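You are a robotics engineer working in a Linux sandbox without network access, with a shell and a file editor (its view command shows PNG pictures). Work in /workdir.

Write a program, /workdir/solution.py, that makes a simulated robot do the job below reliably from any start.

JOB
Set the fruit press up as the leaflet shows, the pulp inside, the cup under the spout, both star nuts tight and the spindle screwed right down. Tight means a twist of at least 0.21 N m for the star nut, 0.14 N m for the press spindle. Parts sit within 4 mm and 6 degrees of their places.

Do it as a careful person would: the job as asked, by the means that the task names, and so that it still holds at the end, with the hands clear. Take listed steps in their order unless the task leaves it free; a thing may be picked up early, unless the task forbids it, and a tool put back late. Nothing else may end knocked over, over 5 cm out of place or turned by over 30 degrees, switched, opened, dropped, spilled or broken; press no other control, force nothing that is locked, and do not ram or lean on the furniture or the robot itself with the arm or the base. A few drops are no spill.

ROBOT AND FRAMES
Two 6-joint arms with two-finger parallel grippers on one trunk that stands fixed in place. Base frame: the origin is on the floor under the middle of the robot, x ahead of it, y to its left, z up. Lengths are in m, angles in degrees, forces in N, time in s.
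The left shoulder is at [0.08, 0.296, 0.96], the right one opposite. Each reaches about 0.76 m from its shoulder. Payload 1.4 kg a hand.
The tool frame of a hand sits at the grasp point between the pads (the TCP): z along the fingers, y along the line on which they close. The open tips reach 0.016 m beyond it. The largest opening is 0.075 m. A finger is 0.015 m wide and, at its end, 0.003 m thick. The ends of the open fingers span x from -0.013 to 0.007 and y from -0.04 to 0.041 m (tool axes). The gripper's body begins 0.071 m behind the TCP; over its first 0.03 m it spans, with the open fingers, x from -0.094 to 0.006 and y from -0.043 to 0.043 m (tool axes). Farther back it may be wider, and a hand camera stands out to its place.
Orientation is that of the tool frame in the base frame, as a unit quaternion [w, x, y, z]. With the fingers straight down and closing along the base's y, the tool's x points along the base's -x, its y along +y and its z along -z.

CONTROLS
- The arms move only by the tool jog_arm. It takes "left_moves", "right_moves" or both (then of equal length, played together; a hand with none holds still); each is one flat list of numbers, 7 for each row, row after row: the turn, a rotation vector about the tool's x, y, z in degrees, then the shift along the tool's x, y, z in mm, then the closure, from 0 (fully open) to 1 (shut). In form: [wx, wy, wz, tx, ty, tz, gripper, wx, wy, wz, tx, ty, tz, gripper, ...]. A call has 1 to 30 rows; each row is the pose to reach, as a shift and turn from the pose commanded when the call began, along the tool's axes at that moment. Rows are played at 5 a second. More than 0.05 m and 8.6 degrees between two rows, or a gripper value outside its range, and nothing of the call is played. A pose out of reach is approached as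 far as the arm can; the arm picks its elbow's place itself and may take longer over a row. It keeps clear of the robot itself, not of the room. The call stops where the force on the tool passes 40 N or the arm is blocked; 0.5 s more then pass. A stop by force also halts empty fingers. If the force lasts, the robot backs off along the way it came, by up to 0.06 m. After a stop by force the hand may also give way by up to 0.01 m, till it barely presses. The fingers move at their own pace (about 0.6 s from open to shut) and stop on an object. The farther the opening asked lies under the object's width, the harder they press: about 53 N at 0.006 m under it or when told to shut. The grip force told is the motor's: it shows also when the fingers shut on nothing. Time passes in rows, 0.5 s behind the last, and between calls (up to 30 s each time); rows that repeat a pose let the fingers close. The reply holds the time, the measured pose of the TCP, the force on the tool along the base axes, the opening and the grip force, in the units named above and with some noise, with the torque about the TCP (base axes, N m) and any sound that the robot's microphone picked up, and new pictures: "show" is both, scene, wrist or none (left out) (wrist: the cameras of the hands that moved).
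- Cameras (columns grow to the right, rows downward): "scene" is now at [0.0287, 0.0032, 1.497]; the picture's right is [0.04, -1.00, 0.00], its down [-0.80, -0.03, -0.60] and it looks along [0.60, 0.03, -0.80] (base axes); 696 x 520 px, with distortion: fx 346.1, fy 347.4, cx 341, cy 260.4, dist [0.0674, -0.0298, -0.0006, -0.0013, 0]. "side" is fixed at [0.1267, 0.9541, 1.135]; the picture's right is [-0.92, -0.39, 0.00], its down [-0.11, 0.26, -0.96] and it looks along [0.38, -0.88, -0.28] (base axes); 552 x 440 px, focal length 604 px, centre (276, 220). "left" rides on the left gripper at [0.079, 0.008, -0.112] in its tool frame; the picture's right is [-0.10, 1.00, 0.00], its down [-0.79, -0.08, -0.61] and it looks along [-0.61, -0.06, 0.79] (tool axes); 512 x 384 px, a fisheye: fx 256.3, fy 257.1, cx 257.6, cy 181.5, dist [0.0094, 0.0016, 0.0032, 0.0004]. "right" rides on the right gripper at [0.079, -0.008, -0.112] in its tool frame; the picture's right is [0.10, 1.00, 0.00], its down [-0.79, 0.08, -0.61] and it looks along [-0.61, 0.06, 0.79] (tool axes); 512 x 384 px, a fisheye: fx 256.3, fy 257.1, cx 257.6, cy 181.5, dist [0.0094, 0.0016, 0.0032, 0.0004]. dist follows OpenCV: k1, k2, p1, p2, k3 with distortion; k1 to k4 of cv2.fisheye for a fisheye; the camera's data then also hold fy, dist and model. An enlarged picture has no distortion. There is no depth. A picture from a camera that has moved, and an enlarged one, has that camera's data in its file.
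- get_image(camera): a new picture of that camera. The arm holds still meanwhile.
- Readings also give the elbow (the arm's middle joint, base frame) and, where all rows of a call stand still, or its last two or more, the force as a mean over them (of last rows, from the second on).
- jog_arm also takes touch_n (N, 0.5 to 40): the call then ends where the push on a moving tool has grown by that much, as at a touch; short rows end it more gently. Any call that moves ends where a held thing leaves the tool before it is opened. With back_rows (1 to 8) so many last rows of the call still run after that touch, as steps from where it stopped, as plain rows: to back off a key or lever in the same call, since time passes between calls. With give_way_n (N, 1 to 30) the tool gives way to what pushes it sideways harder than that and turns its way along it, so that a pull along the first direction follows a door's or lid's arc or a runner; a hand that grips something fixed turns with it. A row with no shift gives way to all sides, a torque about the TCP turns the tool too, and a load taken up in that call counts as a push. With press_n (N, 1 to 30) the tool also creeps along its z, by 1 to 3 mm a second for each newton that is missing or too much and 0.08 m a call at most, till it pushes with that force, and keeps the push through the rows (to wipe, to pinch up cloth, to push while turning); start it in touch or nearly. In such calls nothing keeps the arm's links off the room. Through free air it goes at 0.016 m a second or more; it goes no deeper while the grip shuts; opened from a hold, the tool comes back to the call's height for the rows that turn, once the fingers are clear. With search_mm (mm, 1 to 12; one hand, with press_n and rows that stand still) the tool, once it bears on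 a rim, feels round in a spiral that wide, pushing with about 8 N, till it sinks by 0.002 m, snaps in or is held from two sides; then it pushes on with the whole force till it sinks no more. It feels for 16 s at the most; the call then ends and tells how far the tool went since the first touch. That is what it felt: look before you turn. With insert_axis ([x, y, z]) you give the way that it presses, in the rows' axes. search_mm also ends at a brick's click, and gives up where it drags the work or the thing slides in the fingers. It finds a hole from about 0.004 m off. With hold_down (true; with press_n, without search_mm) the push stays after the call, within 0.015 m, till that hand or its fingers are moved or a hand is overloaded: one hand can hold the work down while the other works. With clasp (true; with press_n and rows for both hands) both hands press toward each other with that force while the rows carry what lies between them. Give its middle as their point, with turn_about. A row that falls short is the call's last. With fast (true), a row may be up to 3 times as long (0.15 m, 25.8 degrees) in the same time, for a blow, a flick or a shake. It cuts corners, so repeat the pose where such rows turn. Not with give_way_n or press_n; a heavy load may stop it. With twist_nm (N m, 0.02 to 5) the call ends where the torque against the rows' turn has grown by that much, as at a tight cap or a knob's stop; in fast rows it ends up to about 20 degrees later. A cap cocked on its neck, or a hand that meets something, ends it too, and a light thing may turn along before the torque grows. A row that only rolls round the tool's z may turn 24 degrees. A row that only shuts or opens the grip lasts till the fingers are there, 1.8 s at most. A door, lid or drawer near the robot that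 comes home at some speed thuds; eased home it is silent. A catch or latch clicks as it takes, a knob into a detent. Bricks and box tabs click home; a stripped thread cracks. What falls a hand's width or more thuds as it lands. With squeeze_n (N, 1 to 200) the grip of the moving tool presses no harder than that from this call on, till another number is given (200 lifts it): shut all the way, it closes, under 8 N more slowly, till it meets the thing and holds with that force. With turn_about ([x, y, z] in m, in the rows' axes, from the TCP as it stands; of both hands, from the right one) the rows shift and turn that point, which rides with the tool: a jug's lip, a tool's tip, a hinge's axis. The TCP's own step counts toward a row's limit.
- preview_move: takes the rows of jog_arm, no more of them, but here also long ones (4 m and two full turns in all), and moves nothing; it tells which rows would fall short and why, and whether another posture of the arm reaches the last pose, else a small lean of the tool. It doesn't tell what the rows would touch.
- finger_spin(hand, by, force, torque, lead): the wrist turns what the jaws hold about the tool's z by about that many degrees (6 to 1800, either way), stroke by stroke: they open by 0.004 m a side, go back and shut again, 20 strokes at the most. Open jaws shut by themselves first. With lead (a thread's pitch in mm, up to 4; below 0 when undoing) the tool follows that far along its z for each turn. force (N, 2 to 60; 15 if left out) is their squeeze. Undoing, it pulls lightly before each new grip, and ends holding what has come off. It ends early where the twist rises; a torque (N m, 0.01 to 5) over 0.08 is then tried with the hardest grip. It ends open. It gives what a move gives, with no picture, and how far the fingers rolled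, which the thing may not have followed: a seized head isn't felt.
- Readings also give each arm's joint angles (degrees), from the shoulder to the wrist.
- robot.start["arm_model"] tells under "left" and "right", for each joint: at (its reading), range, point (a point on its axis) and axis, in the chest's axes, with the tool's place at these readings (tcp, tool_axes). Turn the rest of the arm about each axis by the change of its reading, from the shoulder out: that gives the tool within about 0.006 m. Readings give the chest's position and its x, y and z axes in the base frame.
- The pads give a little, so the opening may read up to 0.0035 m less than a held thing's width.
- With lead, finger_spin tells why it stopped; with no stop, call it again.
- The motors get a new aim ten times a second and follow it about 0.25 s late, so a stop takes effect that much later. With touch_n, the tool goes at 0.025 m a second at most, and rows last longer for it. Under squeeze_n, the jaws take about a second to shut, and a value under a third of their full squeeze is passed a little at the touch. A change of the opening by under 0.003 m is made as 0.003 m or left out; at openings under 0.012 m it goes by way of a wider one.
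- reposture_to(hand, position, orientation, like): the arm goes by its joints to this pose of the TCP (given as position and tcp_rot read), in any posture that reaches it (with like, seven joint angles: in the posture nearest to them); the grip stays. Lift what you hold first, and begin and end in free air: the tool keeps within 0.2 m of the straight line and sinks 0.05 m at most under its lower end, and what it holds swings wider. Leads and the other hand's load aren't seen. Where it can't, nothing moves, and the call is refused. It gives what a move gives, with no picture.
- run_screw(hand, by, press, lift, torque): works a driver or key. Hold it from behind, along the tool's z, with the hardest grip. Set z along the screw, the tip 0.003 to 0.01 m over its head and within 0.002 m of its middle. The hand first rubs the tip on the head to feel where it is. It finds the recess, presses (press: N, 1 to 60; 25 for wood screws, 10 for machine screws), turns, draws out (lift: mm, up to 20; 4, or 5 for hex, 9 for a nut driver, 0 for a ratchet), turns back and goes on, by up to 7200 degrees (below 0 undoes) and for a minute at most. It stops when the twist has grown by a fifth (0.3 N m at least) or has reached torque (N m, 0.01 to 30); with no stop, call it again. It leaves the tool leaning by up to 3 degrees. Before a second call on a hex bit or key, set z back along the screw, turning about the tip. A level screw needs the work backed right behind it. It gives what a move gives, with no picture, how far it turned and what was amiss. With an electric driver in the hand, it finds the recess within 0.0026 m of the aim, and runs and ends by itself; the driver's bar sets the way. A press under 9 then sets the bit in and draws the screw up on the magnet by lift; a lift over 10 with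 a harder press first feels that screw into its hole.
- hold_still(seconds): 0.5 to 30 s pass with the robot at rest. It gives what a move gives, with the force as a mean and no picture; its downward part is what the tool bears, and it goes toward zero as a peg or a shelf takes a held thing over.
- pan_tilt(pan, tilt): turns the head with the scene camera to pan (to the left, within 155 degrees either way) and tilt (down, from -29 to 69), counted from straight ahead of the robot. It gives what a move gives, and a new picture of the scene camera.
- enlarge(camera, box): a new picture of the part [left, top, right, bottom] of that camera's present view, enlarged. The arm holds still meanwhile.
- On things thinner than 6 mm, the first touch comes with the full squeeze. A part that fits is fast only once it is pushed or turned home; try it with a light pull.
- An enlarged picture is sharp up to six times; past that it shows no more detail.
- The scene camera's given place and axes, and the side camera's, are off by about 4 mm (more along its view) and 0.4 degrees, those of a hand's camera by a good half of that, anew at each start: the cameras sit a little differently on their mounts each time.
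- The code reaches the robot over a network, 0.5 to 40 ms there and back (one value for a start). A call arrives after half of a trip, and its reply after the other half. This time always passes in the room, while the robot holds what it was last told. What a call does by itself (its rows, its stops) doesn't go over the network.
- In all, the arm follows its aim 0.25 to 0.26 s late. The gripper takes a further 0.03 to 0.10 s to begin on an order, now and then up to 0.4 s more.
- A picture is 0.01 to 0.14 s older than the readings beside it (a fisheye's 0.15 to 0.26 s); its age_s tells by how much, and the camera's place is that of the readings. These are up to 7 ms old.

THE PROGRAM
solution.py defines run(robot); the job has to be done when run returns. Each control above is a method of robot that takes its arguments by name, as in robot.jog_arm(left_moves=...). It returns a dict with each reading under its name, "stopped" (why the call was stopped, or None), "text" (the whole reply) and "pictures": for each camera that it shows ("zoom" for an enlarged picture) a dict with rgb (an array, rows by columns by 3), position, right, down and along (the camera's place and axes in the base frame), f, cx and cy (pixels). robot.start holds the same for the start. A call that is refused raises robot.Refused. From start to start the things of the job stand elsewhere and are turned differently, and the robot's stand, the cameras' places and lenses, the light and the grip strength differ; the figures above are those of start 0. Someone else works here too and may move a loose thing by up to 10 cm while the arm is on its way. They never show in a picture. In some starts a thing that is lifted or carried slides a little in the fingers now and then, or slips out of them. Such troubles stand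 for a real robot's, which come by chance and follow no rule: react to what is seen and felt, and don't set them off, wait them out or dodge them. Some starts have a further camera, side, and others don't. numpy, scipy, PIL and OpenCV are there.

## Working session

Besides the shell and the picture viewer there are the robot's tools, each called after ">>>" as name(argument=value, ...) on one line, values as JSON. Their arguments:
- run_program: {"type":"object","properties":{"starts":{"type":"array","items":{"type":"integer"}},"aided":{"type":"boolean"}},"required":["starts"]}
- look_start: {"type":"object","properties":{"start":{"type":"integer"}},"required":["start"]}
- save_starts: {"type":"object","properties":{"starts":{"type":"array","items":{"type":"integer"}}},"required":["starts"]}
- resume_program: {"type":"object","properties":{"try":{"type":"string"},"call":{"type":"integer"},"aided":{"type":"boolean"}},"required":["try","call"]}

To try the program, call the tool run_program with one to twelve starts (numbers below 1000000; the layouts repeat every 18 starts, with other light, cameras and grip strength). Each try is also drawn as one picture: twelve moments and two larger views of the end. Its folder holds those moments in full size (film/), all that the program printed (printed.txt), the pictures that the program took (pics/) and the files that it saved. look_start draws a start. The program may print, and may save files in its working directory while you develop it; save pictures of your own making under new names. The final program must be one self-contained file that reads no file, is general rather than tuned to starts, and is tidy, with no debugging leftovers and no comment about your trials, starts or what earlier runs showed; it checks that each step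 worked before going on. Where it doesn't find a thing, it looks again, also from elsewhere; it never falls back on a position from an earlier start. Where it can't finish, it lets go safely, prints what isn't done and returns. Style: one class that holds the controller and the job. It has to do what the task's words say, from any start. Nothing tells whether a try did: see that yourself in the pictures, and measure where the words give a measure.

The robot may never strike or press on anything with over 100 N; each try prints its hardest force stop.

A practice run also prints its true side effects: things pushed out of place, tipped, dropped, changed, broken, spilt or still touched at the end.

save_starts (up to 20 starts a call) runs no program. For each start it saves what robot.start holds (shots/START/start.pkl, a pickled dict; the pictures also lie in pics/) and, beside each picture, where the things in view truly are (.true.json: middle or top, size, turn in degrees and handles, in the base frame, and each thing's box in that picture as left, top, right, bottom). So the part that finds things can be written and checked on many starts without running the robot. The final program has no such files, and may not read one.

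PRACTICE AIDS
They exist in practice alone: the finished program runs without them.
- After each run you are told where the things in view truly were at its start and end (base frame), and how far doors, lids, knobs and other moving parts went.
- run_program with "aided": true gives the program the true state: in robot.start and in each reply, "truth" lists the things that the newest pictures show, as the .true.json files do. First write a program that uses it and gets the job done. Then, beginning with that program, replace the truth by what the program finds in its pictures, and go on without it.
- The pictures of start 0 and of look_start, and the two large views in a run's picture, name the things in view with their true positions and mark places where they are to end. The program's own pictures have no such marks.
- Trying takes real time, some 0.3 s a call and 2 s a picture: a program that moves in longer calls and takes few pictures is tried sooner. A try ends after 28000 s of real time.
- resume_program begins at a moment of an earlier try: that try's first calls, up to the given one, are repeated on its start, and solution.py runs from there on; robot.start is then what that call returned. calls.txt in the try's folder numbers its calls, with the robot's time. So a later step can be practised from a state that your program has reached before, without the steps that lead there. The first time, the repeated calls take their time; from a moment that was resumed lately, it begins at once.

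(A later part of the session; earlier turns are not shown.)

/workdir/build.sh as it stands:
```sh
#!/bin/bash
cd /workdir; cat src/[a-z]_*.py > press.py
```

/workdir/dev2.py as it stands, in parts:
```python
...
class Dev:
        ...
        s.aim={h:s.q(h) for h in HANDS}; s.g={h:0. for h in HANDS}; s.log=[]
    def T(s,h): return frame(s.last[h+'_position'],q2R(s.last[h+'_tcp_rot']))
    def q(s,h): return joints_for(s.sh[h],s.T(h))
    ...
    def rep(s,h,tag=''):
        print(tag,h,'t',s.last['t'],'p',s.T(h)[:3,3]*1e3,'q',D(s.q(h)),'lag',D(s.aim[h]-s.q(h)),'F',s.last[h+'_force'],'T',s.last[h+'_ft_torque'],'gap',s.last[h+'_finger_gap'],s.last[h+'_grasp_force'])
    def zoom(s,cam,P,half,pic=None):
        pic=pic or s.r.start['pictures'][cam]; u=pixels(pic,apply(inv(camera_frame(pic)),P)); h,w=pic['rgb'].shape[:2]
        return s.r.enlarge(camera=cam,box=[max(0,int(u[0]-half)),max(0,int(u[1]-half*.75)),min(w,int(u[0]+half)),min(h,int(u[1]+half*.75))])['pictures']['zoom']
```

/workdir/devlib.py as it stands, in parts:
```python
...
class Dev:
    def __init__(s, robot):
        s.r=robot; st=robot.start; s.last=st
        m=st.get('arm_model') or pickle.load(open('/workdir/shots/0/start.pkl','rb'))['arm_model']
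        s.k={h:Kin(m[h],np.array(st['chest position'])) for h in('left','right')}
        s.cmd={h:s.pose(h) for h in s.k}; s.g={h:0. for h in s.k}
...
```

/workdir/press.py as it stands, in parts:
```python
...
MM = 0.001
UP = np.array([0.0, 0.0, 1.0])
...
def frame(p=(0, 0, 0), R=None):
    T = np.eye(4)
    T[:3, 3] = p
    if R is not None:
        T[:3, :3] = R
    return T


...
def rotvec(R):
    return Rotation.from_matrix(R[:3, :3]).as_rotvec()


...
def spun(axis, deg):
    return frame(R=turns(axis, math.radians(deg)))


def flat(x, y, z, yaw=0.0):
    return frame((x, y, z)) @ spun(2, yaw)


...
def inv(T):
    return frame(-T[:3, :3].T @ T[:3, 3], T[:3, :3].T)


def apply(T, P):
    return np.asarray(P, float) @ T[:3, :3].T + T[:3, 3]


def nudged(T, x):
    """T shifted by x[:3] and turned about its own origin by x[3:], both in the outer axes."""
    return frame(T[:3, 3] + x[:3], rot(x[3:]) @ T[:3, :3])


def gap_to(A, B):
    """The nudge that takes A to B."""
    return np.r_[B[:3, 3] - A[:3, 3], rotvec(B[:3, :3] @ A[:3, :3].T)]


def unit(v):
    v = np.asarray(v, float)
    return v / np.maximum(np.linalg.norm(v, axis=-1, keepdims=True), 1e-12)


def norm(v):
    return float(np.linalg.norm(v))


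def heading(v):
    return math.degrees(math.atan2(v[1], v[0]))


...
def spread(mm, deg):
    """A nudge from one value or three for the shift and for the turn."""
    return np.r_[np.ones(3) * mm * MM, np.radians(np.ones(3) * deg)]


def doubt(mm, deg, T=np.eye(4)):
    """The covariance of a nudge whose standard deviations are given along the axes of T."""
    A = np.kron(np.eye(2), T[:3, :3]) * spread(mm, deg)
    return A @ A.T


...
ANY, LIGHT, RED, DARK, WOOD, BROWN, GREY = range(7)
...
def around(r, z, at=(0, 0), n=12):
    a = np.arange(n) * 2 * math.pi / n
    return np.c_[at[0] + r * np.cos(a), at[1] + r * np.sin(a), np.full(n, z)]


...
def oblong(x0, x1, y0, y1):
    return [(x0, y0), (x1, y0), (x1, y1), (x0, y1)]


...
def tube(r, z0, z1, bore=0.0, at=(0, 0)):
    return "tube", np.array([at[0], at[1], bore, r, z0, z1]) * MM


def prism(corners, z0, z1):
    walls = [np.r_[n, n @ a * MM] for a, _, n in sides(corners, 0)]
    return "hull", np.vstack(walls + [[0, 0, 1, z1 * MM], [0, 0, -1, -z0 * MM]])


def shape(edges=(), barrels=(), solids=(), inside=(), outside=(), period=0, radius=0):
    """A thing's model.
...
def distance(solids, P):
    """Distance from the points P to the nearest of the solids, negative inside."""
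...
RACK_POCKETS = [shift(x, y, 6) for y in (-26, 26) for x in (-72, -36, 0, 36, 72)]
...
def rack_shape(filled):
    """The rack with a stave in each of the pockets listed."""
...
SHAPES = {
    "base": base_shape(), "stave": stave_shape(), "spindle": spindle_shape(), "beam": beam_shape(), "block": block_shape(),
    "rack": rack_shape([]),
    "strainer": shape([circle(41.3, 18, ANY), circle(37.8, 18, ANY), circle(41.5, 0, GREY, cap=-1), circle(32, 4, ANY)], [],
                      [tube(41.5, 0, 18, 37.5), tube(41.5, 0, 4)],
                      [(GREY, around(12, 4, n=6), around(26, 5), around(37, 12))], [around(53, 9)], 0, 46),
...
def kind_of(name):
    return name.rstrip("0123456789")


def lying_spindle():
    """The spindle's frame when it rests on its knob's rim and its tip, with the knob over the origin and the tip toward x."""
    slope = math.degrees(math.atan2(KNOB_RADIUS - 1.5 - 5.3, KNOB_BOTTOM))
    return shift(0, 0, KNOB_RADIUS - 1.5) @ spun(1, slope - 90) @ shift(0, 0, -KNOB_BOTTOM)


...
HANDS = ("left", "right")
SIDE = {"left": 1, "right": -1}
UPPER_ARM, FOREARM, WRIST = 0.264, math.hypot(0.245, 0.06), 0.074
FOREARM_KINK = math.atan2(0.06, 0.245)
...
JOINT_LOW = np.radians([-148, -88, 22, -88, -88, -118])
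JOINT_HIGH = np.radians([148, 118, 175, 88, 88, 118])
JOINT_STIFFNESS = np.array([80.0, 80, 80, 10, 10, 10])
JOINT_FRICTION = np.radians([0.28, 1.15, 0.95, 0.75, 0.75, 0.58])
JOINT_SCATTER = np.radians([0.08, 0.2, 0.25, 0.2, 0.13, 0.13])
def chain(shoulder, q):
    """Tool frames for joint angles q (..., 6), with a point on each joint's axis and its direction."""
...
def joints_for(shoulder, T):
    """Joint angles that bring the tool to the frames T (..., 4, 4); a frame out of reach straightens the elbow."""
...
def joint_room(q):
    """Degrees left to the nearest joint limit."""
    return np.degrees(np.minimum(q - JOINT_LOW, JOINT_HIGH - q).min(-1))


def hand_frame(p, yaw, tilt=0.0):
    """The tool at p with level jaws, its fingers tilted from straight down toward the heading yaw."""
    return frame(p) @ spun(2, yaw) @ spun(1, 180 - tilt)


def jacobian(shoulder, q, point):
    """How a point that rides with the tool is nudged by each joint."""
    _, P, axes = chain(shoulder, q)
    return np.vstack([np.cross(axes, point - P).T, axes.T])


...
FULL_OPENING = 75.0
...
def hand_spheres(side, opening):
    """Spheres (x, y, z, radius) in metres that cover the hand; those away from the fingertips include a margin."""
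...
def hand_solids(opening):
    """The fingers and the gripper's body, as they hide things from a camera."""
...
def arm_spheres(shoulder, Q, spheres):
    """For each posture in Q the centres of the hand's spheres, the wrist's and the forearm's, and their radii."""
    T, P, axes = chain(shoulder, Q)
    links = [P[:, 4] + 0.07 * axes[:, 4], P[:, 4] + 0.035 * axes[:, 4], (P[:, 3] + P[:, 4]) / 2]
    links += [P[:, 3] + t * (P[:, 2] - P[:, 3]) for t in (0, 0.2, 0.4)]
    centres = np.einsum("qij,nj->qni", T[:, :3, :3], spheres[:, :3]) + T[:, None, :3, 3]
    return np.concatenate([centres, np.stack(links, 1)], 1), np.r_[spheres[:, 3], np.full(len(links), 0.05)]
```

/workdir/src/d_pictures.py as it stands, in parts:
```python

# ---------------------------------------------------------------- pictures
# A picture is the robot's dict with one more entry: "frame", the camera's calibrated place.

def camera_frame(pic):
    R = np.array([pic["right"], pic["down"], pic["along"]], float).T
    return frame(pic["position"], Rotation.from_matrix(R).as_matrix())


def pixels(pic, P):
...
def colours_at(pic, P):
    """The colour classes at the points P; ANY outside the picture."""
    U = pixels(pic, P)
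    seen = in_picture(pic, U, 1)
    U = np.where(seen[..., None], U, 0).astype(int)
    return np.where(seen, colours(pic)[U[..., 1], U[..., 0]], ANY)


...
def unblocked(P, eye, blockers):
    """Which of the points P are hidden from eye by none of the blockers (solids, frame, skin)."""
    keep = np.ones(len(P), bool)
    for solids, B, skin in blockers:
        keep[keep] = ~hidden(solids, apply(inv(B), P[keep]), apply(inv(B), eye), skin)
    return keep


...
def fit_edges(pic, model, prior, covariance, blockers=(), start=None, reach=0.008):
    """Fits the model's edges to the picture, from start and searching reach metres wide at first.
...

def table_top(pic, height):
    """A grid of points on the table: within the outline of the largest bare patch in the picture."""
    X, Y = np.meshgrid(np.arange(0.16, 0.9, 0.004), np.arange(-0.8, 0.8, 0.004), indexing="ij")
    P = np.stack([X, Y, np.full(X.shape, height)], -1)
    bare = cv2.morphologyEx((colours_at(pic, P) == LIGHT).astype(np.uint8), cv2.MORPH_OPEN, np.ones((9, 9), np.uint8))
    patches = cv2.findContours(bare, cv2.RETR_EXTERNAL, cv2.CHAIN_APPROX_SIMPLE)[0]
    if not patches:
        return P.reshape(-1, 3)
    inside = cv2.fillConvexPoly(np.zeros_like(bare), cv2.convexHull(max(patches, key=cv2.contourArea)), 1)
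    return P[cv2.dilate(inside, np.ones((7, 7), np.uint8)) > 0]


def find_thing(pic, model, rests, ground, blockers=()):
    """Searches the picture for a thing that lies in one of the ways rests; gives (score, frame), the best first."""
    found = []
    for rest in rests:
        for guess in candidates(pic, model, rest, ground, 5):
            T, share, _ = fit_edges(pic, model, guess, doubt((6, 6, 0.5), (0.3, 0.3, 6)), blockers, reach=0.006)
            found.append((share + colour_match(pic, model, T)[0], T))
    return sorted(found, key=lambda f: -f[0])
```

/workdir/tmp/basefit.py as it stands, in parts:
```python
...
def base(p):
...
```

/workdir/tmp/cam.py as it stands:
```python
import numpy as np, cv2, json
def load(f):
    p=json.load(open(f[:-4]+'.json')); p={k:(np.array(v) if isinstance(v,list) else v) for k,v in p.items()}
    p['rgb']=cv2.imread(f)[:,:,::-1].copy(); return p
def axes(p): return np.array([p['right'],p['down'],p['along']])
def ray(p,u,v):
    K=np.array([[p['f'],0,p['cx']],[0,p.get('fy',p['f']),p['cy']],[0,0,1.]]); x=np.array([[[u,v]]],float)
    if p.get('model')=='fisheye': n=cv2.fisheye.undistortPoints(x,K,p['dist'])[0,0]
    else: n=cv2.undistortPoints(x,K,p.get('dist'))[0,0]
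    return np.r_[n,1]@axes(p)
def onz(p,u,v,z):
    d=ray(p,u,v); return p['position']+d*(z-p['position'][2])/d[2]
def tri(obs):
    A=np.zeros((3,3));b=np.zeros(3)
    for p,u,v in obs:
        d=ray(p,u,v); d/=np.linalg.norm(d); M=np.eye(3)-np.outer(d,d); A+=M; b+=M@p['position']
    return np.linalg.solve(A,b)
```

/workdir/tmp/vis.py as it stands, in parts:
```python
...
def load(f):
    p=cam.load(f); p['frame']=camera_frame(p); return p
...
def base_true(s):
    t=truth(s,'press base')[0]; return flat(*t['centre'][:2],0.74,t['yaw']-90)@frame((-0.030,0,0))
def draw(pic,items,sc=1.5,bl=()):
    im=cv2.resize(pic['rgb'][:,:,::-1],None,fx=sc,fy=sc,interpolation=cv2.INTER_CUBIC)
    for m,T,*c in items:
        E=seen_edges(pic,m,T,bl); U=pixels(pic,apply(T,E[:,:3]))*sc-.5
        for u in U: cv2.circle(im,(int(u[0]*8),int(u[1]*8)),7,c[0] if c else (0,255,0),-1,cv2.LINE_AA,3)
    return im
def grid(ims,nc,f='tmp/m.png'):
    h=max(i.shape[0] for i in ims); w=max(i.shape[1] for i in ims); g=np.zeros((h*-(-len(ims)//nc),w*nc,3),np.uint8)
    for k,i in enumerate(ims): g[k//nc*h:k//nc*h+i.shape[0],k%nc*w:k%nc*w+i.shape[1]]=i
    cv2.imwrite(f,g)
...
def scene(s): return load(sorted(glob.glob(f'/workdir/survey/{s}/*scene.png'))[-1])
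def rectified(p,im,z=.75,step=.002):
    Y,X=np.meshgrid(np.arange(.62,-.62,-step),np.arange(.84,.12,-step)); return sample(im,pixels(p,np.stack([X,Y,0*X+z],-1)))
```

View /workdir/tmp/m.png

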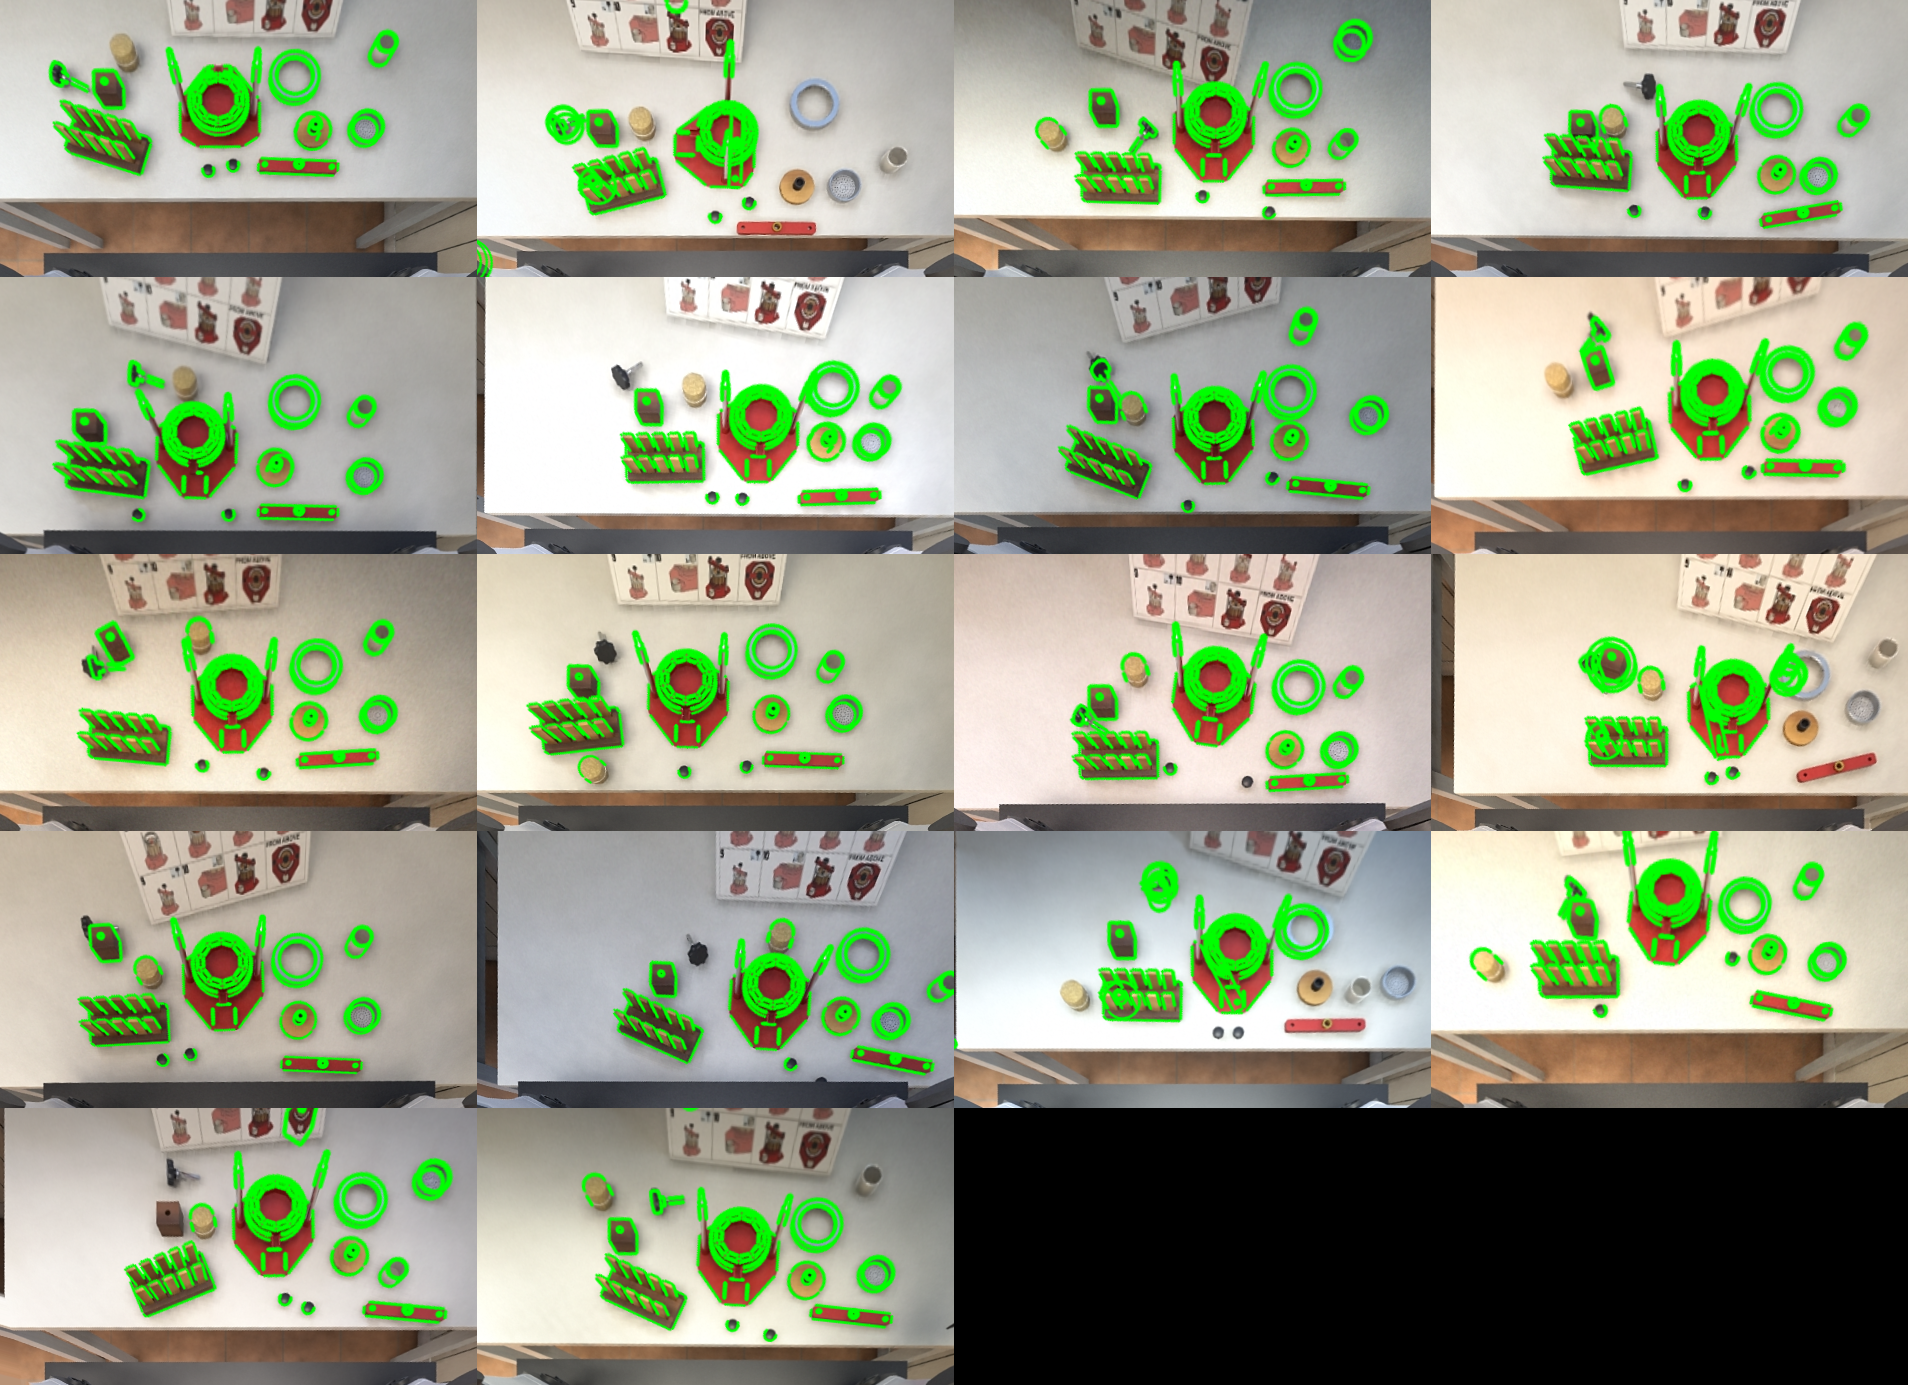

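```bash
cd /workdir; python3 - <<'E'
s=open('src/d_pictures.py').read()
a=s.index('def table_top'); b=s.index('def find_thing')
s=s[:a]+'''def patches_on(pic, height, classes, least):
    """A level grid of points, and the outlines (in grid steps) of the patches of these colours at least so wide on it."""
    X, Y = np.meshgrid(np.arange(0.16, 1.1, GRID), np.arange(-0.9, 0.9, GRID), indexing="ij")
    P = np.stack([X, Y, np.full(X.shape, height)], -1)
    size = round(least / GRID)
    mask = cv2.morphologyEx(np.isin(colours_at(pic, P), classes).astype(np.uint8), cv2.MORPH_OPEN, np.ones((size, size), np.uint8))
    return P, cv2.findContours(mask, cv2.RETR_EXTERNAL, cv2.CHAIN_APPROX_SIMPLE)[0]


def table_top(pic, height):
    """A grid of points on the table: within the common outline of the large bare patches in the picture."""
    P, patches = patches_on(pic, height, [LIGHT], 0.036)
    large = [c for c in patches if cv2.contourArea(c) * GRID ** 2 > 0.06]
    inside = np.ones(P.shape[:2], np.uint8)
    if large:
        inside = cv2.dilate(cv2.fillConvexPoly(0 * inside, cv2.convexHull(np.vstack(large)), 1), np.ones((7, 7), np.uint8))
    return P[inside > 0]


def leaflet_shape(pic, base):
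    """The standing leaflet as an obstacle: the room over its red drawings, which show beyond the base."""
    P, patches = patches_on(pic, base[2, 3], [RED, BROWN], 0.012)
    spots = [P[c[:, 0, 1], c[:, 0, 0]] for c in patches]
    spots = [s[:, :2] for s in spots if s[:, 0].min() > base[0, 3] + 0.14 and np.abs(s[:, 1] - base[1, 3]).max() < 0.38
             and np.any(colours_at(pic, np.c_[s.mean(0)[None] + around(0.04, 0)[:, :3]]) == LIGHT)]
    spots = [s for s in spots if len(spots) > 2]
    if not spots:
        return shape(radius=2000)
    grown = (np.vstack(spots)[:, None] + around(0.035, 0)[:, :2]).reshape(-1, 2) / MM
    corners = cv2.boxPoints(cv2.minAreaRect(grown.astype(np.float32)))
    corners = corners[np.argsort([heading(c - corners.mean(0)) for c in corners])]
    return shape(solids=[prism(corners, 0, 300)], radius=2000)


'''+s[b:]
s=s.replace('''def camera_frame(pic):''','''GRID = 0.004


def camera_frame(pic):''')
open('src/d_pictures.py','w').write(s)
E
cat > src/f_core.py <<'E'


# ---------------------------------------------------------------- the controller and the job

# What is calibrated. For each arm: its joints' zero errors, their backlash, its camera's mount, and what error is
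# left in the present posture. Then the scene camera's mount and the place of the base.
ZERO, LASH, MOUNT, DRIFT = ({h: np.arange(6) + 6 * k + 24 * i for i, h in enumerate(HANDS)} for k in range(4))
MOUNT["scene"], BASE = np.arange(48, 54), np.arange(54, 60)
DRIFT_SPREAD = spread(0.35, 0.06)
PARK = {h: np.radians([60 * SIDE[h], -15, 110, 80, 0, 0]) for h in HANDS}
PLATFORM = prism(oblong(-400, 160, -440, 440), 0, 850)
NO_GAP = 0.03


class FruitPress:
    """A step that cannot be done raises RuntimeError."""

    def __init__(self, robot):
        self.robot = robot
        self.random = np.random.default_rng(0)
        chest = np.array(robot.start["chest position"])
        self.shoulder = {h: chest + [0.06, 0.3 * SIDE[h], 0] for h in HANDS}
        arm = np.r_[np.radians([1.2, 1.2, 1.2, 2.5, 2.5, 4, 0.12, 0.08, 0.06, 0.06, 0.08, 0.1]), spread(2.5, 0.3), DRIFT_SPREAD]
        self.cal = np.zeros(60)
        self.cal_doubt = np.diag(np.r_[arm, arm, spread((4, 4, 6), 0.4), spread((50, 50, 6), (0.03, 0.03, 10))] ** 2)
        self.calibrated = set()
        self.read, self.q = {}, {}
        self.lash_side = {h: np.zeros(6) for h in HANDS}
        self.note(robot.start)
        self.aim = dict(self.q)
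        self.lag = {h: np.stack([np.radians([0, -0.25, -0.15, 0, 0, 0]), JOINT_FRICTION], 1) for h in HANDS}
        self.lag_doubt = {h: np.tile(np.diag(np.radians([0.2, 0.25]) ** 2), (6, 1, 1)) for h in HANDS}
        self.opening = {h: FULL_OPENING for h in HANDS}
        self.lens = {c: dict(robot.start["pictures"][c]) for c in (*HANDS, "scene")}
        self.camera_place = {h: apply(inv(self.read[h]), self.lens[h]["position"]) for h in HANDS}
        for c in self.lens:
            self.locate_camera(c, self.lens[c])
        self.place = {}
        self.shapes = dict(SHAPES)
        self.table = 0.74
        self.ground = None
        self.held = None
        self.seated = {}
        self.racked = {}

    # ------------------------------------------------------------ readings and calibration

    def note(self, reply):
        self.last = reply
        for h in HANDS:
            self.read[h] = frame(reply[h + "_position"], Rotation.from_quat(np.roll(reply[h + "_tcp_rot"], -1)).as_matrix())
            self.follow(h, joints_for(self.shoulder[h], self.read[h]))
        return reply

    def follow(self, h, q):
        """Notes that the motors have gone on to q: backlash is taken up and the error left over fades."""
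        step, self.q[h] = q - self.q.get(h, q), q
        self.lash_side[h] = np.clip(self.lash_side[h] + step / math.radians(0.15), -1, 1)
        keep = math.exp(-max(0.0, math.degrees(norm(step)) - 0.3) / 25)
        self.cal[DRIFT[h]] *= keep
        self.cal_doubt[DRIFT[h]] *= keep
        self.cal_doubt[:, DRIFT[h]] *= keep
        self.cal_doubt[DRIFT[h], DRIFT[h]] += (1 - keep ** 2) * DRIFT_SPREAD ** 2

    def joints(self, h):
        """Where the joints truly are."""
        return self.q[h] + self.cal[ZERO[h]] - self.cal[LASH[h]] * self.lash_side[h]

    def tool(self, h):
        return nudged(chain(self.shoulder[h], self.joints(h))[0], self.cal[DRIFT[h]])

    def joints_at(self, h, T):
        return joints_for(self.shoulder[h], np.asarray(T))

    def room_in_joints(self, h, Q):
        return np.minimum(joint_room(Q - self.cal[ZERO[h]]), np.degrees(Q[..., 2] - JOINT_LOW[2]))

    def gap(self, h):
        return self.last[h + "_finger_gap"] / MM

    def locate_camera(self, camera, pic):
        """Notes what is needed to place a picture's camera under any calibration."""
        pic["camera"], pic["given"] = camera, camera_frame(pic)
        if camera in HANDS:
            pic["given"] = frame(self.camera_place[camera], self.read[camera][:3, :3].T @ pic["given"][:3, :3])
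            pic["q"], pic["lash_side"] = self.q[camera], self.lash_side[camera]
        pic["frame"] = self.camera_at(pic, self.cal)
        return pic

    def camera_at(self, pic, cal):
        h = pic["camera"]
        if h == "scene":
            A = np.kron(np.eye(2), self.lens[h]["given"][:3, :3])
            return nudged(pic["given"], A @ cal[MOUNT[h]])
        T = chain(self.shoulder[h], pic["q"] + cal[ZERO[h]] - cal[LASH[h]] * pic["lash_side"])[0]
        return nudged(T, cal[DRIFT[h]]) @ nudged(pic["given"], cal[MOUNT[h]])

    def apparent_base(self, pic, cal):
        """Where the base would seem to be in the picture if cal were the truth, and how that changes with cal."""
        def seems(x):
            return pic["frame"] @ inv(self.camera_at(pic, x)) @ nudged(self.place["base"], x[BASE])

        h, T, J = pic["camera"], seems(cal), np.zeros((6, len(cal)))
        for i in np.r_[MOUNT[h], BASE, (*ZERO[h], *LASH[h], *DRIFT[h]) if h in HANDS else ()].astype(int):
            J[:, i] = gap_to(T, seems(cal + 1e-5 * (np.arange(len(cal)) == i))) * 1e5
        return T, J

    def sight_base(self, pic, least=0.5):
        """Measures the base in the picture and improves the calibration by it. Tells whether it was seen."""
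        expected, J = self.apparent_base(pic, self.cal)
        S = J @ self.cal_doubt @ J.T
        width = float(np.sqrt(np.trace(S[:3, :3])))
        blockers, fits = self.blockers(pic, "base"), []
        for k in range(1 if width < 0.003 else 30):
            start = nudged(expected, self.random.multivariate_normal(np.zeros(6), S) * (k > 0))
            fits.append(fit_edges(pic, SHAPES["base"], expected, 4 * S + doubt(0.7, 0.15), blockers, start, min(0.02, 0.002 + 2 * width)))
            if fits[-1][1] > 0.7:
                break
        seen, share, H = max(fits, key=lambda f: f[1])
        if share < least:
            return False
        noise = np.linalg.inv(0.08 * H + np.linalg.inv(doubt(30, 10))) + doubt((0.2, 0.2, 0.5), 0.1, pic["frame"])
        cal = self.cal
        for _ in range(3 if width > 0.003 else 1):
            expected, J = self.apparent_base(pic, cal) if cal is not self.cal else (expected, J)
            K = self.cal_doubt @ J.T @ np.linalg.inv(J @ self.cal_doubt @ J.T + noise)
            cal = self.cal + K @ (gap_to(expected, seen) + J @ (cal - self.cal))
        self.cal_doubt = self.cal_doubt - K @ J @ self.cal_doubt
        self.cal_doubt = (self.cal_doubt + self.cal_doubt.T) / 2
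        self.put_base(nudged(self.place["base"], cal[BASE]))
        self.cal, self.cal[BASE] = cal, 0
        pic["frame"] = self.camera_at(pic, self.cal)
        return True

    def put_base(self, T):
        """Notes the base's place, with all that sits on it; the table's height goes by it."""
        for name in self.place:
            self.place[name] = frame((T[2, 3] - self.table) * UP) @ self.place[name]
        self.place["base"], self.table = T, T[2, 3]
        self.place.update({name: T @ seat for name, seat in self.seated.items()})

    # ------------------------------------------------------------ moving

    def friction(self, h, q):
        """How far each joint trails its aim; the shoulder's friction grows with the reach."""
        reach = UPPER_ARM * math.sin(q[1]) + FOREARM * math.sin(q[1] + q[2] - FOREARM_KINK)
        return self.lag[h][:, 1] + np.radians([0, 1.7 * (reach - 0.36), 0, 0, 0, 0])

    def sag(self, h, q, force, point):
        """How much farther the joints must be aimed to exert this force at a point (in the tool's frame)."""
        J = jacobian(self.shoulder[h], q, apply(chain(self.shoulder[h], q)[0], point))
        return J[:3].T @ force / JOINT_STIFFNESS

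    def play(self, h, path, rest=0, press=0.0, free=True, **options):
        """Takes the arm along a path of joint angles, aiming beyond it by what friction and load hold it back.

        rest rows are added at the end, press newtons push downward there, and free tells that nothing is touched.
        """
        q, way, side, aims = self.joints(h), np.zeros(6), self.lash_side[h], []
        for k, goal in enumerate(path):
            way = np.clip(way + (goal - q) / math.radians(0.08), -1, 1)
            side = np.clip(side + (goal - q) / math.radians(0.15), -1, 1)
            q = goal
            lift = (self.held["weight"] if self.held and self.held["hand"] == h else 0.0) - press * (k + 1) / len(path)
            point = self.held["grip"][:3, 3] if self.held else np.zeros(3)
            aims.append(goal - self.cal[ZERO[h]] + self.cal[LASH[h]] * side + self.lag[h][:, 0] + self.friction(h, goal) * way
                        + (self.sag(h, goal, lift * UP, point) if lift else 0))
        done = self.send(h, aims + aims[-1:] * rest, path, **options)
        if done and free and rest >= 2:
            self.learn_lag(h, way, path[-1] - self.joints(h))
        return done

    def send(self, h, aims, path=(), **options):
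        """Plays the aims as rows, with more rows where a step is too long. Tells whether it got to their end."""
        rows = [(self.aim[h], chain(self.shoulder[h], self.aim[h])[0])]
        for aim in aims:
            start, step = rows[-1][0], gap_to(rows[-1][1], chain(self.shoulder[h], aim)[0])
            n = max(1, math.ceil(norm(step[:3]) / 0.047), math.ceil(math.degrees(norm(step[3:])) / 8.2))
            rows += [(q, chain(self.shoulder[h], q)[0]) for q in np.linspace(start, aim, n + 1)[1:]]
        for q in path[2:-3]:
            self.follow(h, q - self.cal[ZERO[h]])
        for first in range(1, len(rows), 30):
            chunk, origin = rows[first:first + 30], inv(rows[first - 1][1])
            moves = [np.r_[np.degrees(rotvec(origin @ T)), (origin @ T)[:3, 3] / MM, 1 - self.opening[h] / FULL_OPENING] for _, T in chunk]
            reply = self.robot.jog_arm(**{h + "_moves": np.ravel(moves).tolist()}, **options)
            if reply["stopped"] or first + 30 >= len(rows):
                self.note(reply)
            self.aim[h] = self.q[h] if reply["stopped"] else chunk[-1][0]
            if reply["stopped"]:
                return False
        return True

    def learn_lag(self, h, way, miss):
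        """Improves each moved joint's bias and friction by how far it fell short."""
        for j in np.flatnonzero((np.abs(way) > 0.99) & (np.abs(miss) < math.radians(2.5))):
            P, row = self.lag_doubt[h][j] + np.diag(np.radians([0.07, 0.04]) ** 2), np.array([1, way[j]])
            K = P @ row / (row @ P @ row + JOINT_SCATTER[j] ** 2)
            self.lag[h][j] += K * miss[j]
            self.lag_doubt[h][j] = P - np.outer(K, row @ P)

    def line_to(self, h, T, step=12.0):
        """Joint angles along the straight way of the tool to T, about step millimetres apart and easing off at the end."""
        start, drift = chain(self.shoulder[h], self.joints(h))[0], self.cal[DRIFT[h]]
        way = gap_to(start, nudged(T, -drift))
        n = max(2, math.ceil(1.3 * max(norm(way[:3]) / MM / step, math.degrees(norm(way[3:])) / 6)))
        return self.joints_at(h, [nudged(start, way * math.sin(math.pi / 2 * k / n)) for k in range(1, n + 1)])

    def glide(self, h, T, step=12.0, rest=3, **options):
        path = self.line_to(h, T, step)
        if self.room_in_joints(h, path).min() < min(0.0, self.room_in_joints(h, self.joints(h))) - 1:
            raise RuntimeError("a straight move is out of reach")
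        return self.play(h, path, rest, **options)

    def settle(self, h, goal, tolerance, point=np.eye(4), tries=5):
        """Brings a frame that rides with the tool to goal, moving only those joints that are worth their scatter."""
        for _ in range(tries):
            q, now = self.joints(h), self.tool(h) @ point
            error = gap_to(now, goal) / tolerance
            if norm(error[:2]) < 1 and np.abs(error).max() < 1:
                return True
            J, choices = jacobian(self.shoulder[h], q, now[:3, 3]) / tolerance[:, None], []
            for moved in map(np.array, itertools.product((0, 1), repeat=6)):
                A = J * moved
                step = np.linalg.solve(A.T @ A + 50 * np.eye(6), A.T @ error)
                step *= np.abs(step) > math.radians(0.08)
                choices.append((np.sum((error - J @ step) ** 2) + np.sum((J * JOINT_SCATTER * (step != 0)) ** 2), step))
            step = min(choices, key=lambda c: c[0])[1]
            if not step.any():
                break
            self.play(h, [q + step / 2, q + step], 3)
        return np.abs(gap_to(self.tool(h) @ point, goal) / tolerance).max() < 2

    def set_opening(self, h, opening, **options):
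        self.opening[h] = opening
        self.send(h, [self.aim[h]] * 2, **options)

    # ------------------------------------------------------------ keeping clear

    def shape_of(self, name):
        return self.shapes[kind_of(name)]

    def surroundings(self, h):
        """The robot's own stand and its other, parked arm, as solids."""
        y = -SIDE[h]
        return [PLATFORM, prism(oblong(-200, 90, -110, 110), 0, 1600), tube(75, 850, 1050, at=(60, 300 * SIDE[h])),
                tube(110, 850, 1330, at=(80, 340 * y)), tube(90, 985, 1330, at=(150, 465 * y))]

    def clearance(self, h, Q, opening, skip=(), carried=None):
        """For each posture in Q the least distance of hand, wrist and carried part (name, grip) from anything else."""
        spheres = hand_spheres(SIDE[h], round(opening))
        own = len(spheres)
        if carried:
            edges = self.shape_of(carried[0])["edges"][::3, :3]
            spheres = np.vstack([spheres, np.c_[apply(carried[1], edges), np.zeros(len(edges))]])
            skip = (*skip, carried[0])
        centres, radii = arm_spheres(self.shoulder[h], np.atleast_2d(Q), spheres)
        P = centres.reshape(-1, 3)
        d = np.minimum(P[:, 2] - self.table, np.minimum(P[:, 1] - self.ground[:, 1].min(), 0.1))
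        near = (P[:, 0] < 0.32) & (np.tile(np.arange(len(radii)), len(centres)) < len(radii) - 2)
        d[near] = np.minimum(d[near], distance(self.surroundings(h), P[near]))
        low = np.flatnonzero(P[:, 2] < self.table + 0.36)
        for name, T in self.place.items():
            if name not in skip:
                model = self.shape_of(name)
                near = low[((P[low] - T[:3, 3]) ** 2).sum(1) < (model["radius"] + 0.06) ** 2]
                d[near] = np.minimum(d[near], distance(model["solids"], apply(inv(T), P[near])))
        d = d.reshape(len(centres), -1) - radii
        return np.minimum(np.delete(d, np.s_[own:len(spheres)], 1).min(1), d[:, own:len(spheres)].min(1, initial=NO_GAP))

    def carried(self, h):
        return (self.held["name"], self.held["grip"]) if self.held and self.held["hand"] == h else None

    def joint_path(self, h, stops):
        """Joint angles through the stops, in rows as long as they may be, gentle at both ends."""
        fine = np.vstack([np.linspace(a, b, 20, endpoint=False) for a, b in zip(stops, stops[1:])] + [stops[-1]])
        T = chain(self.shoulder[h], fine)[0]
        turn = np.linalg.norm(np.diff(T[:, :3, :3], axis=0), axis=(1, 2)) / math.sqrt(2)
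        along = np.r_[0, np.cumsum(np.maximum(np.linalg.norm(np.diff(T[:, :3, 3], axis=0), axis=1) / 0.04, turn / math.radians(7)) + 1e-9)]
        speed = np.minimum(1.0, np.minimum(np.arange(1, math.ceil(along[-1]) + 4), np.arange(math.ceil(along[-1]) + 3, 0, -1)) / 3.5)
        at = np.cumsum(speed) / speed.sum() * along[-1]
        return np.stack([np.interp(at, along, fine[:, j]) for j in range(6)], 1)

    def route(self, h, goal):
        """A clear path from the present posture to goal, over higher postures where the direct one is not."""
        start = self.joints(h)
        margin = 0.02 if h in self.calibrated else 0.029
        opening = max(self.gap(h), self.opening[h])
        ends = self.clearance(h, [start, goal], opening, carried=self.carried(h))
        lifts = np.radians([[-10, 0, 0], [-10, 10, -15], [-20, 20, -10], [0, -8, -10]])
        options = [[]] + [[(t, size * lift) for t in at] for size in (0.5, 1, 2) for at in ([0.5], [0.05, 0.95]) for lift in lifts]
        options += [[(t, self.random.normal([-0.25, 0, -0.2], 0.25)) for t in np.sort(self.random.random(2))] for _ in range(150)]
        best = (-np.inf, None)
        for vias in options:
            stops = [start + t * (goal - start) + np.r_[0, lift, 0, 0] for t, lift in vias]
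            path = self.joint_path(h, [start, *[q.clip(JOINT_LOW + 0.12, JOINT_HIGH - 0.12) for q in stops], goal])
            fine = np.vstack([path, (path[1:] + path[:-1]) / 2])
            p, ends_at = chain(self.shoulder[h], fine)[0][:, :3, 3], chain(self.shoulder[h], [start, goal])[0][:, :3, 3]
            need = np.minimum(margin, (ends[:, None] - 0.002 + 0.15 * np.linalg.norm(p - ends_at[:, None], axis=2)).min(0))
            slack = (self.clearance(h, fine, opening, carried=self.carried(h)) - need).min()
            if slack >= 0:
                return path
            best = max(best, (slack, path), key=lambda b: b[0])
        if best[0] < -0.008:
            raise RuntimeError("there is no clear way for the arm")
        return best[1]

    def go(self, h, goal, rest=4):
        """Takes the arm to the posture goal, after parking the other one."""
        other = HANDS[h == "left"]
        if goal is not PARK[h]:
            self.park(other)
        for _ in range(3):
            if self.play(h, self.route(h, goal), rest):
                return
        raise RuntimeError("the arm is blocked")

    def park(self, h):
        if np.abs(self.joints(h) - PARK[h]).max() > math.radians(10):
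            self.go(h, PARK[h], 0)
E
cat > src/g_see.py <<'E'

    # ------------------------------------------------------------ seeing

    def picture(self, camera, P=None):
        """A new picture of the camera, enlarged on the points P if there are any."""
        lens = self.lens[camera]
        if P is None:
            reply = self.note(self.robot.get_image(camera=camera))
            return self.locate_camera(camera, dict(reply["pictures"][camera]))
        now = dict(lens, q=self.q.get(camera), lash_side=self.lash_side.get(camera))
        U, size = pixels(dict(lens, frame=self.camera_at(now, self.cal)), P), np.array(lens["rgb"].shape[1::-1])
        low, high = U.min(0).clip(0, size), U.max(0).clip(0, size)
        box = np.clip(max(high - low) + 16, 100, 300) * np.array([1, 0.75])
        corner = np.clip((low + high - box) / 2, 0, size - box)
        reply = self.note(self.robot.enlarge(camera=camera, box=[int(v) for v in (*corner, *(corner + box))]))
        return self.locate_camera(camera, dict(reply["pictures"]["zoom"]))

    def bounds(self, name, T=None, margin=0.0):
        """Points that span a thing, with a margin."""
        P = self.shape_of(name)["edges"][:, :3]
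        return apply(self.place[name] if T is None else T, P + margin * unit(P - P.mean(0)))

    def blockers(self, pic, *names):
        """What may hide the things named in a picture."""
        out = [(self.shape_of(n)["solids"], T, -0.5 * MM) for n, T in self.place.items() if n not in names and n != "leaflet"]
        if pic["camera"] in HANDS:
            h = pic["camera"]
            out.append((hand_solids(self.gap(h)), self.tool(h), -1.5 * MM))
            if self.carried(h) and self.held["name"] not in names:
                out.append((self.shape_of(self.held["name"])["solids"], self.tool(h) @ self.held["grip"], -2 * MM))
        return out

    def viewpoints(self, h, point, reach=(0.26, 0.36), skip=()):
        """Clear postures from which the hand's camera has the point in view, at a distance within reach."""
        n, yaw = 400, heading(point - self.shoulder[h])
        frames = []
        for turn, tilt, roll, angle, d in self.random.uniform((-110, -10, -20, 14, reach[0]), (110, 45, 20, 24, reach[1]), (n, 5)):
            sight = self.camera_place[h] + d * spun(1, -angle)[:3, 2]
            frames.append(hand_frame(point, yaw + turn, tilt) @ spun(0, roll) @ frame(-sight))
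        Q, frames = self.joints_at(h, frames), np.array(frames)
        good = np.flatnonzero(self.room_in_joints(h, Q) > 8)
        good = good[self.clearance(h, Q[good], FULL_OPENING, carried=self.carried(h)) >= 0.029] if len(good) else good
        blockers = [(self.shape_of(name)["solids"], T, -5 * MM) for name, T in self.place.items() if name not in skip]
        return Q[[i for i in good if not skip or unblocked(point[None], apply(frames[i], self.camera_place[h]), blockers)[0]]]

    def calibrate(self, h):
        """Looks at the base from postures that differ as much as they can."""
        if h in self.calibrated:
            return
        self.park(HANDS[h == "left"])
        middle = apply(self.place["base"], [0.02, 0, 0.05])
        Q = self.viewpoints(h, middle)
        weights = np.array([3, 1.5, 1, 1.5, 1.5, 0.6])
        visited, seen = [], 0
        for _ in range(10):
            if seen == 6 or not len(Q):
                break
            apart = [np.linalg.norm((Q - q) * weights, axis=1) for q in visited]
            visited.append(Q[np.argmax(np.min(apart, 0)) if visited else np.argmin(np.abs(Q - Q.mean(0)).sum(1))])
            self.go(h, visited[-1], 5)
            seen += self.sight_base(self.picture(h, middle + around(0.125, 0)), 0.6)
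        if seen < 3:
            raise RuntimeError(f"the {h} hand's camera does not find the base")
        self.calibrated.add(h)

    def rests(self, name):
        """The ways in which a thing may lie on the table."""
        return [lying_spindle()] if name == "spindle" else [np.eye(4)]

    def search(self, pic, name, near=None, least=1.2):
        """Searches a picture for a thing, on the free table or within 0.14 m of the point near, and notes its place."""
        ground = self.ground * [1, 1, 0] + self.table * UP
        if near is not None:
            ground = ground[np.linalg.norm((ground - near)[:, :2], axis=1) < 0.14]
        others = [(n, T) for n, T in self.place.items() if n != name and (name != "rack" or n not in self.racked)]
        for n, T in others:
            ground = ground[distance(self.shape_of(n)["solids"], apply(inv(T), ground + 3 * MM * UP)) > 5 * MM]
        model = rack_shape(self.racked.values()) if name == "rack" else self.shape_of(name)
        blockers = [(self.shape_of(n)["solids"], T, -MM) for n, T in others]
        height = apply(self.rests(name)[0], model["inside"][0][1][0])[2]
        ground = ground[unblocked(ground + height * UP, pic["frame"][:3, 3], blockers)]
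        found = find_thing(pic, model, self.rests(name), ground, self.blockers(pic, name, *(self.racked if name == "rack" else ())))
        if not found or found[0][0] < least:
            return False
        self.put(name, found[0][1])
        return True

    def put(self, name, T):
        """Notes a thing's place, with what it holds."""
        if name == "base":
            self.put_base(T)
        self.place[name] = T
        if name == "rack":
            self.place.update({stave: T @ RACK_POCKETS[k] for stave, k in self.racked.items()})

    def overview(self, pan=0.0, tilt=56.0):
        reply = self.note(self.robot.pan_tilt(pan=pan, tilt=tilt))
        self.lens["scene"] = dict(reply["pictures"]["scene"], given=camera_frame(reply["pictures"]["scene"]))
        return self.locate_camera("scene", self.lens["scene"])

    def survey(self):
        """Parks the arms and finds the things from the head."""
        for h in HANDS:
            self.play(h, self.joint_path(h, [self.joints(h), np.r_[self.joints(h)[0], PARK[h][1:]], PARK[h]]))
        pic = self.overview()
        self.ground = table_top(pic, self.table)
        if not self.search(pic, "base") or not self.sight_base(self.picture("scene", self.bounds("base"))):
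            raise RuntimeError("the press base is not to be seen")
        pic["frame"] = self.camera_at(pic, self.cal)
        self.racked = {f"stave{k}": k for k in range(10)}
        for name in ("rack", "beam", "plate", "hoop", "strainer", "parcel"):
            self.search(pic, name)
        self.shapes["leaflet"] = leaflet_shape(pic, self.place["base"], self.blockers(pic))
        self.place["leaflet"] = flat(0, 0, self.table)
        for name in ("block", "nut0", "nut1", "spindle", "cup"):
            self.search(pic, name)
E
python3 - <<'E'
s=open('/workdir/src/d_pictures.py').read()
a=s.index('def leaflet_shape'); b=s.index('def find_thing')
s=s[:a]+'''def leaflet_shape(pic, base, blockers):
    """The standing leaflet as an obstacle: the room over the reddish drawings that show beyond the base."""
    P, patches = patches_on(pic, base[2, 3], [RED, BROWN], 0.008)
    spots = [P[c[:, 0, 1], c[:, 0, 0]] for c in patches if cv2.contourArea(c) * GRID ** 2 < 0.01]
    spots = [s for s in spots if s[:, 0].min() > base[0, 3] + 0.15 and np.abs(s[:, 1] - base[1, 3]).max() < 0.4
             and unblocked(s.mean(0)[None], pic["frame"][:3, 3], blockers)[0]]
    if len(spots) < 3:
        return shape(radius=2000)
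    grown = (np.vstack(spots)[:, None] + around(0.04, 0))[..., :2].reshape(-1, 2) / MM
    corners = cv2.boxPoints(cv2.minAreaRect(grown.astype(np.float32)))
    return shape(solids=[prism(sorted(corners, key=lambda c: heading(c - corners.mean(0))), 0, 300)], radius=2000)


'''+s[b:]
open('/workdir/src/d_pictures.py','w').write(s)
s=open('/workdir/src/g_see.py').read()
s=s.replace('''"strainer", "parcel"):''','''"strainer", "parcel", "block"):''').replace('''("block", "nut0"''','''("nut0"''')
open('/workdir/src/g_see.py','w').write(s)
E
./build.sh; cat > tmp/fake.py <<'E'
from vis import *
class Fake:
    """replays survey pictures"""
    def __init__(s,k):
        s.start=pickle.load(open(f'/workdir/shots/{k}/start.pkl','rb')); s.k=k; s.base={a:b for a,b in s.start.items() if a!='pictures'}
    def jog_arm(s,**kw): return dict(s.base)
    def pan_tilt(s,**kw): return dict(s.base,pictures={'scene':cam.load(sorted(glob.glob(f'/workdir/survey/{s.k}/*scene.png'))[-1])})
    def enlarge(s,**kw): return dict(s.base,pictures={'zoom':cam.load(sorted(glob.glob(f'/workdir/survey/{s.k}/*zoom.png'))[0])})
def surveyed(k):
    j=FruitPress(Fake(k)); j.survey(); return j
def show(j,p,sc=1.0):
    return draw(p,[(j.shape_of(n),T,(255,0,255) if n=='spindle' else (0,255,0)) for n,T in j.place.items() if n not in('leaflet','base')],sc)
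E
cat > tmp/t1.py <<'E'
from fake import *
ims=[]; J={}
for s in range(18):
    t=time.process_time(); j=surveyed(s); p=j.lens['scene']; im=show(j,p); J[s]=j.place
    im=rectified(p,im,z=.74,step=.0026)
    Y,X=np.meshgrid(np.arange(.62,-.62,-.0026),np.arange(.84,.12,-.0026)); d=distance(j.shapes['leaflet']['solids'],np.stack([X,Y,0*X+.01],-1).reshape(-1,3)).reshape(X.shape); im[np.abs(d)<.002]=(255,0,0)
    cv2.putText(im,str(s),(5,20),0,.7,(0,255,255),2); ims.append(im)
    print(s,[n for n in ('rack','beam','plate','parcel','hoop','strainer','cup','block','spindle','nut0','nut1') if n not in j.place],(gap_to(base_true(s),j.place['base'])/spread(1,1)).round(1),j.ground[:,1].min().round(2),round(time.process_time()-t,1))
grid(ims,4); pickle.dump(J,open('tmp/found.pkl','wb'))
E
timeout 300 python3 tmp/t1.py
```

```text
0 [] [-0.9 -1.4  3.  -0.  -0.1  0. ] -0.7 15.2
1 [] [ 3.   4.9  0.3  0.1 -0.  -0.3] -0.72 16.2
2 [] [ 0.1 -4.8 -0.9  0.1  0.2 -0.3] -0.79 13.8
3 ['spindle'] [-1.8 -9.4  0.5 -0.2 -0.  -0.4] -0.81 16.3
4 [] [-4.5 -4.4  0.9  0.1  0.  -0.5] -0.9 18.3
5 [] [-3.9 -6.  -2.8 -0.   0.1 -0.7] -0.85 15.4
6 [] [ 3.5  0.4 -0.9 -0.  -0.   0.5] -0.79 16.1
7 [] [-3.4 -0.5  0.5  0.1  0.1  0.1] -0.84 16.3
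8 [] [-0.7  1.9 -3.9  0.1  0.1  0.3] -0.72 15.1
9 ['spindle'] [ 1.3  4.7 -1.3  0.2 -0.1 -0.2] -0.67 15.1
10 [] [ 3.9  0.5 -5.6  0.1  0.3  0.1] -0.78 15.2
11 [] [-5.  -0.4 -2.4  0.1  0.1  0.5] -0.88 14.3
12 ['spindle'] [ 1.8  3.   0.3 -0.1 -0.2  0.7] -0.68 17.4
13 ['spindle'] [ 1.8  4.2 -1.6 -0.1 -0.  -0.2] -0.88 15.7
14 ['spindle'] [-4.2 -0.9 -0.   0.   0.1  0. ] -0.84 14.0
15 [] [ 0.2 -2.3 -0.2 -0.2  0.   0.1] -0.74 14.0
16 [] [-5.3 -5.   0.  -0.1  0.1 -0.1] -0.84 14.5
17 [] [ 0.1  3.4 -0.7  0.2 -0.1  0.1] -0.77 15.7
```

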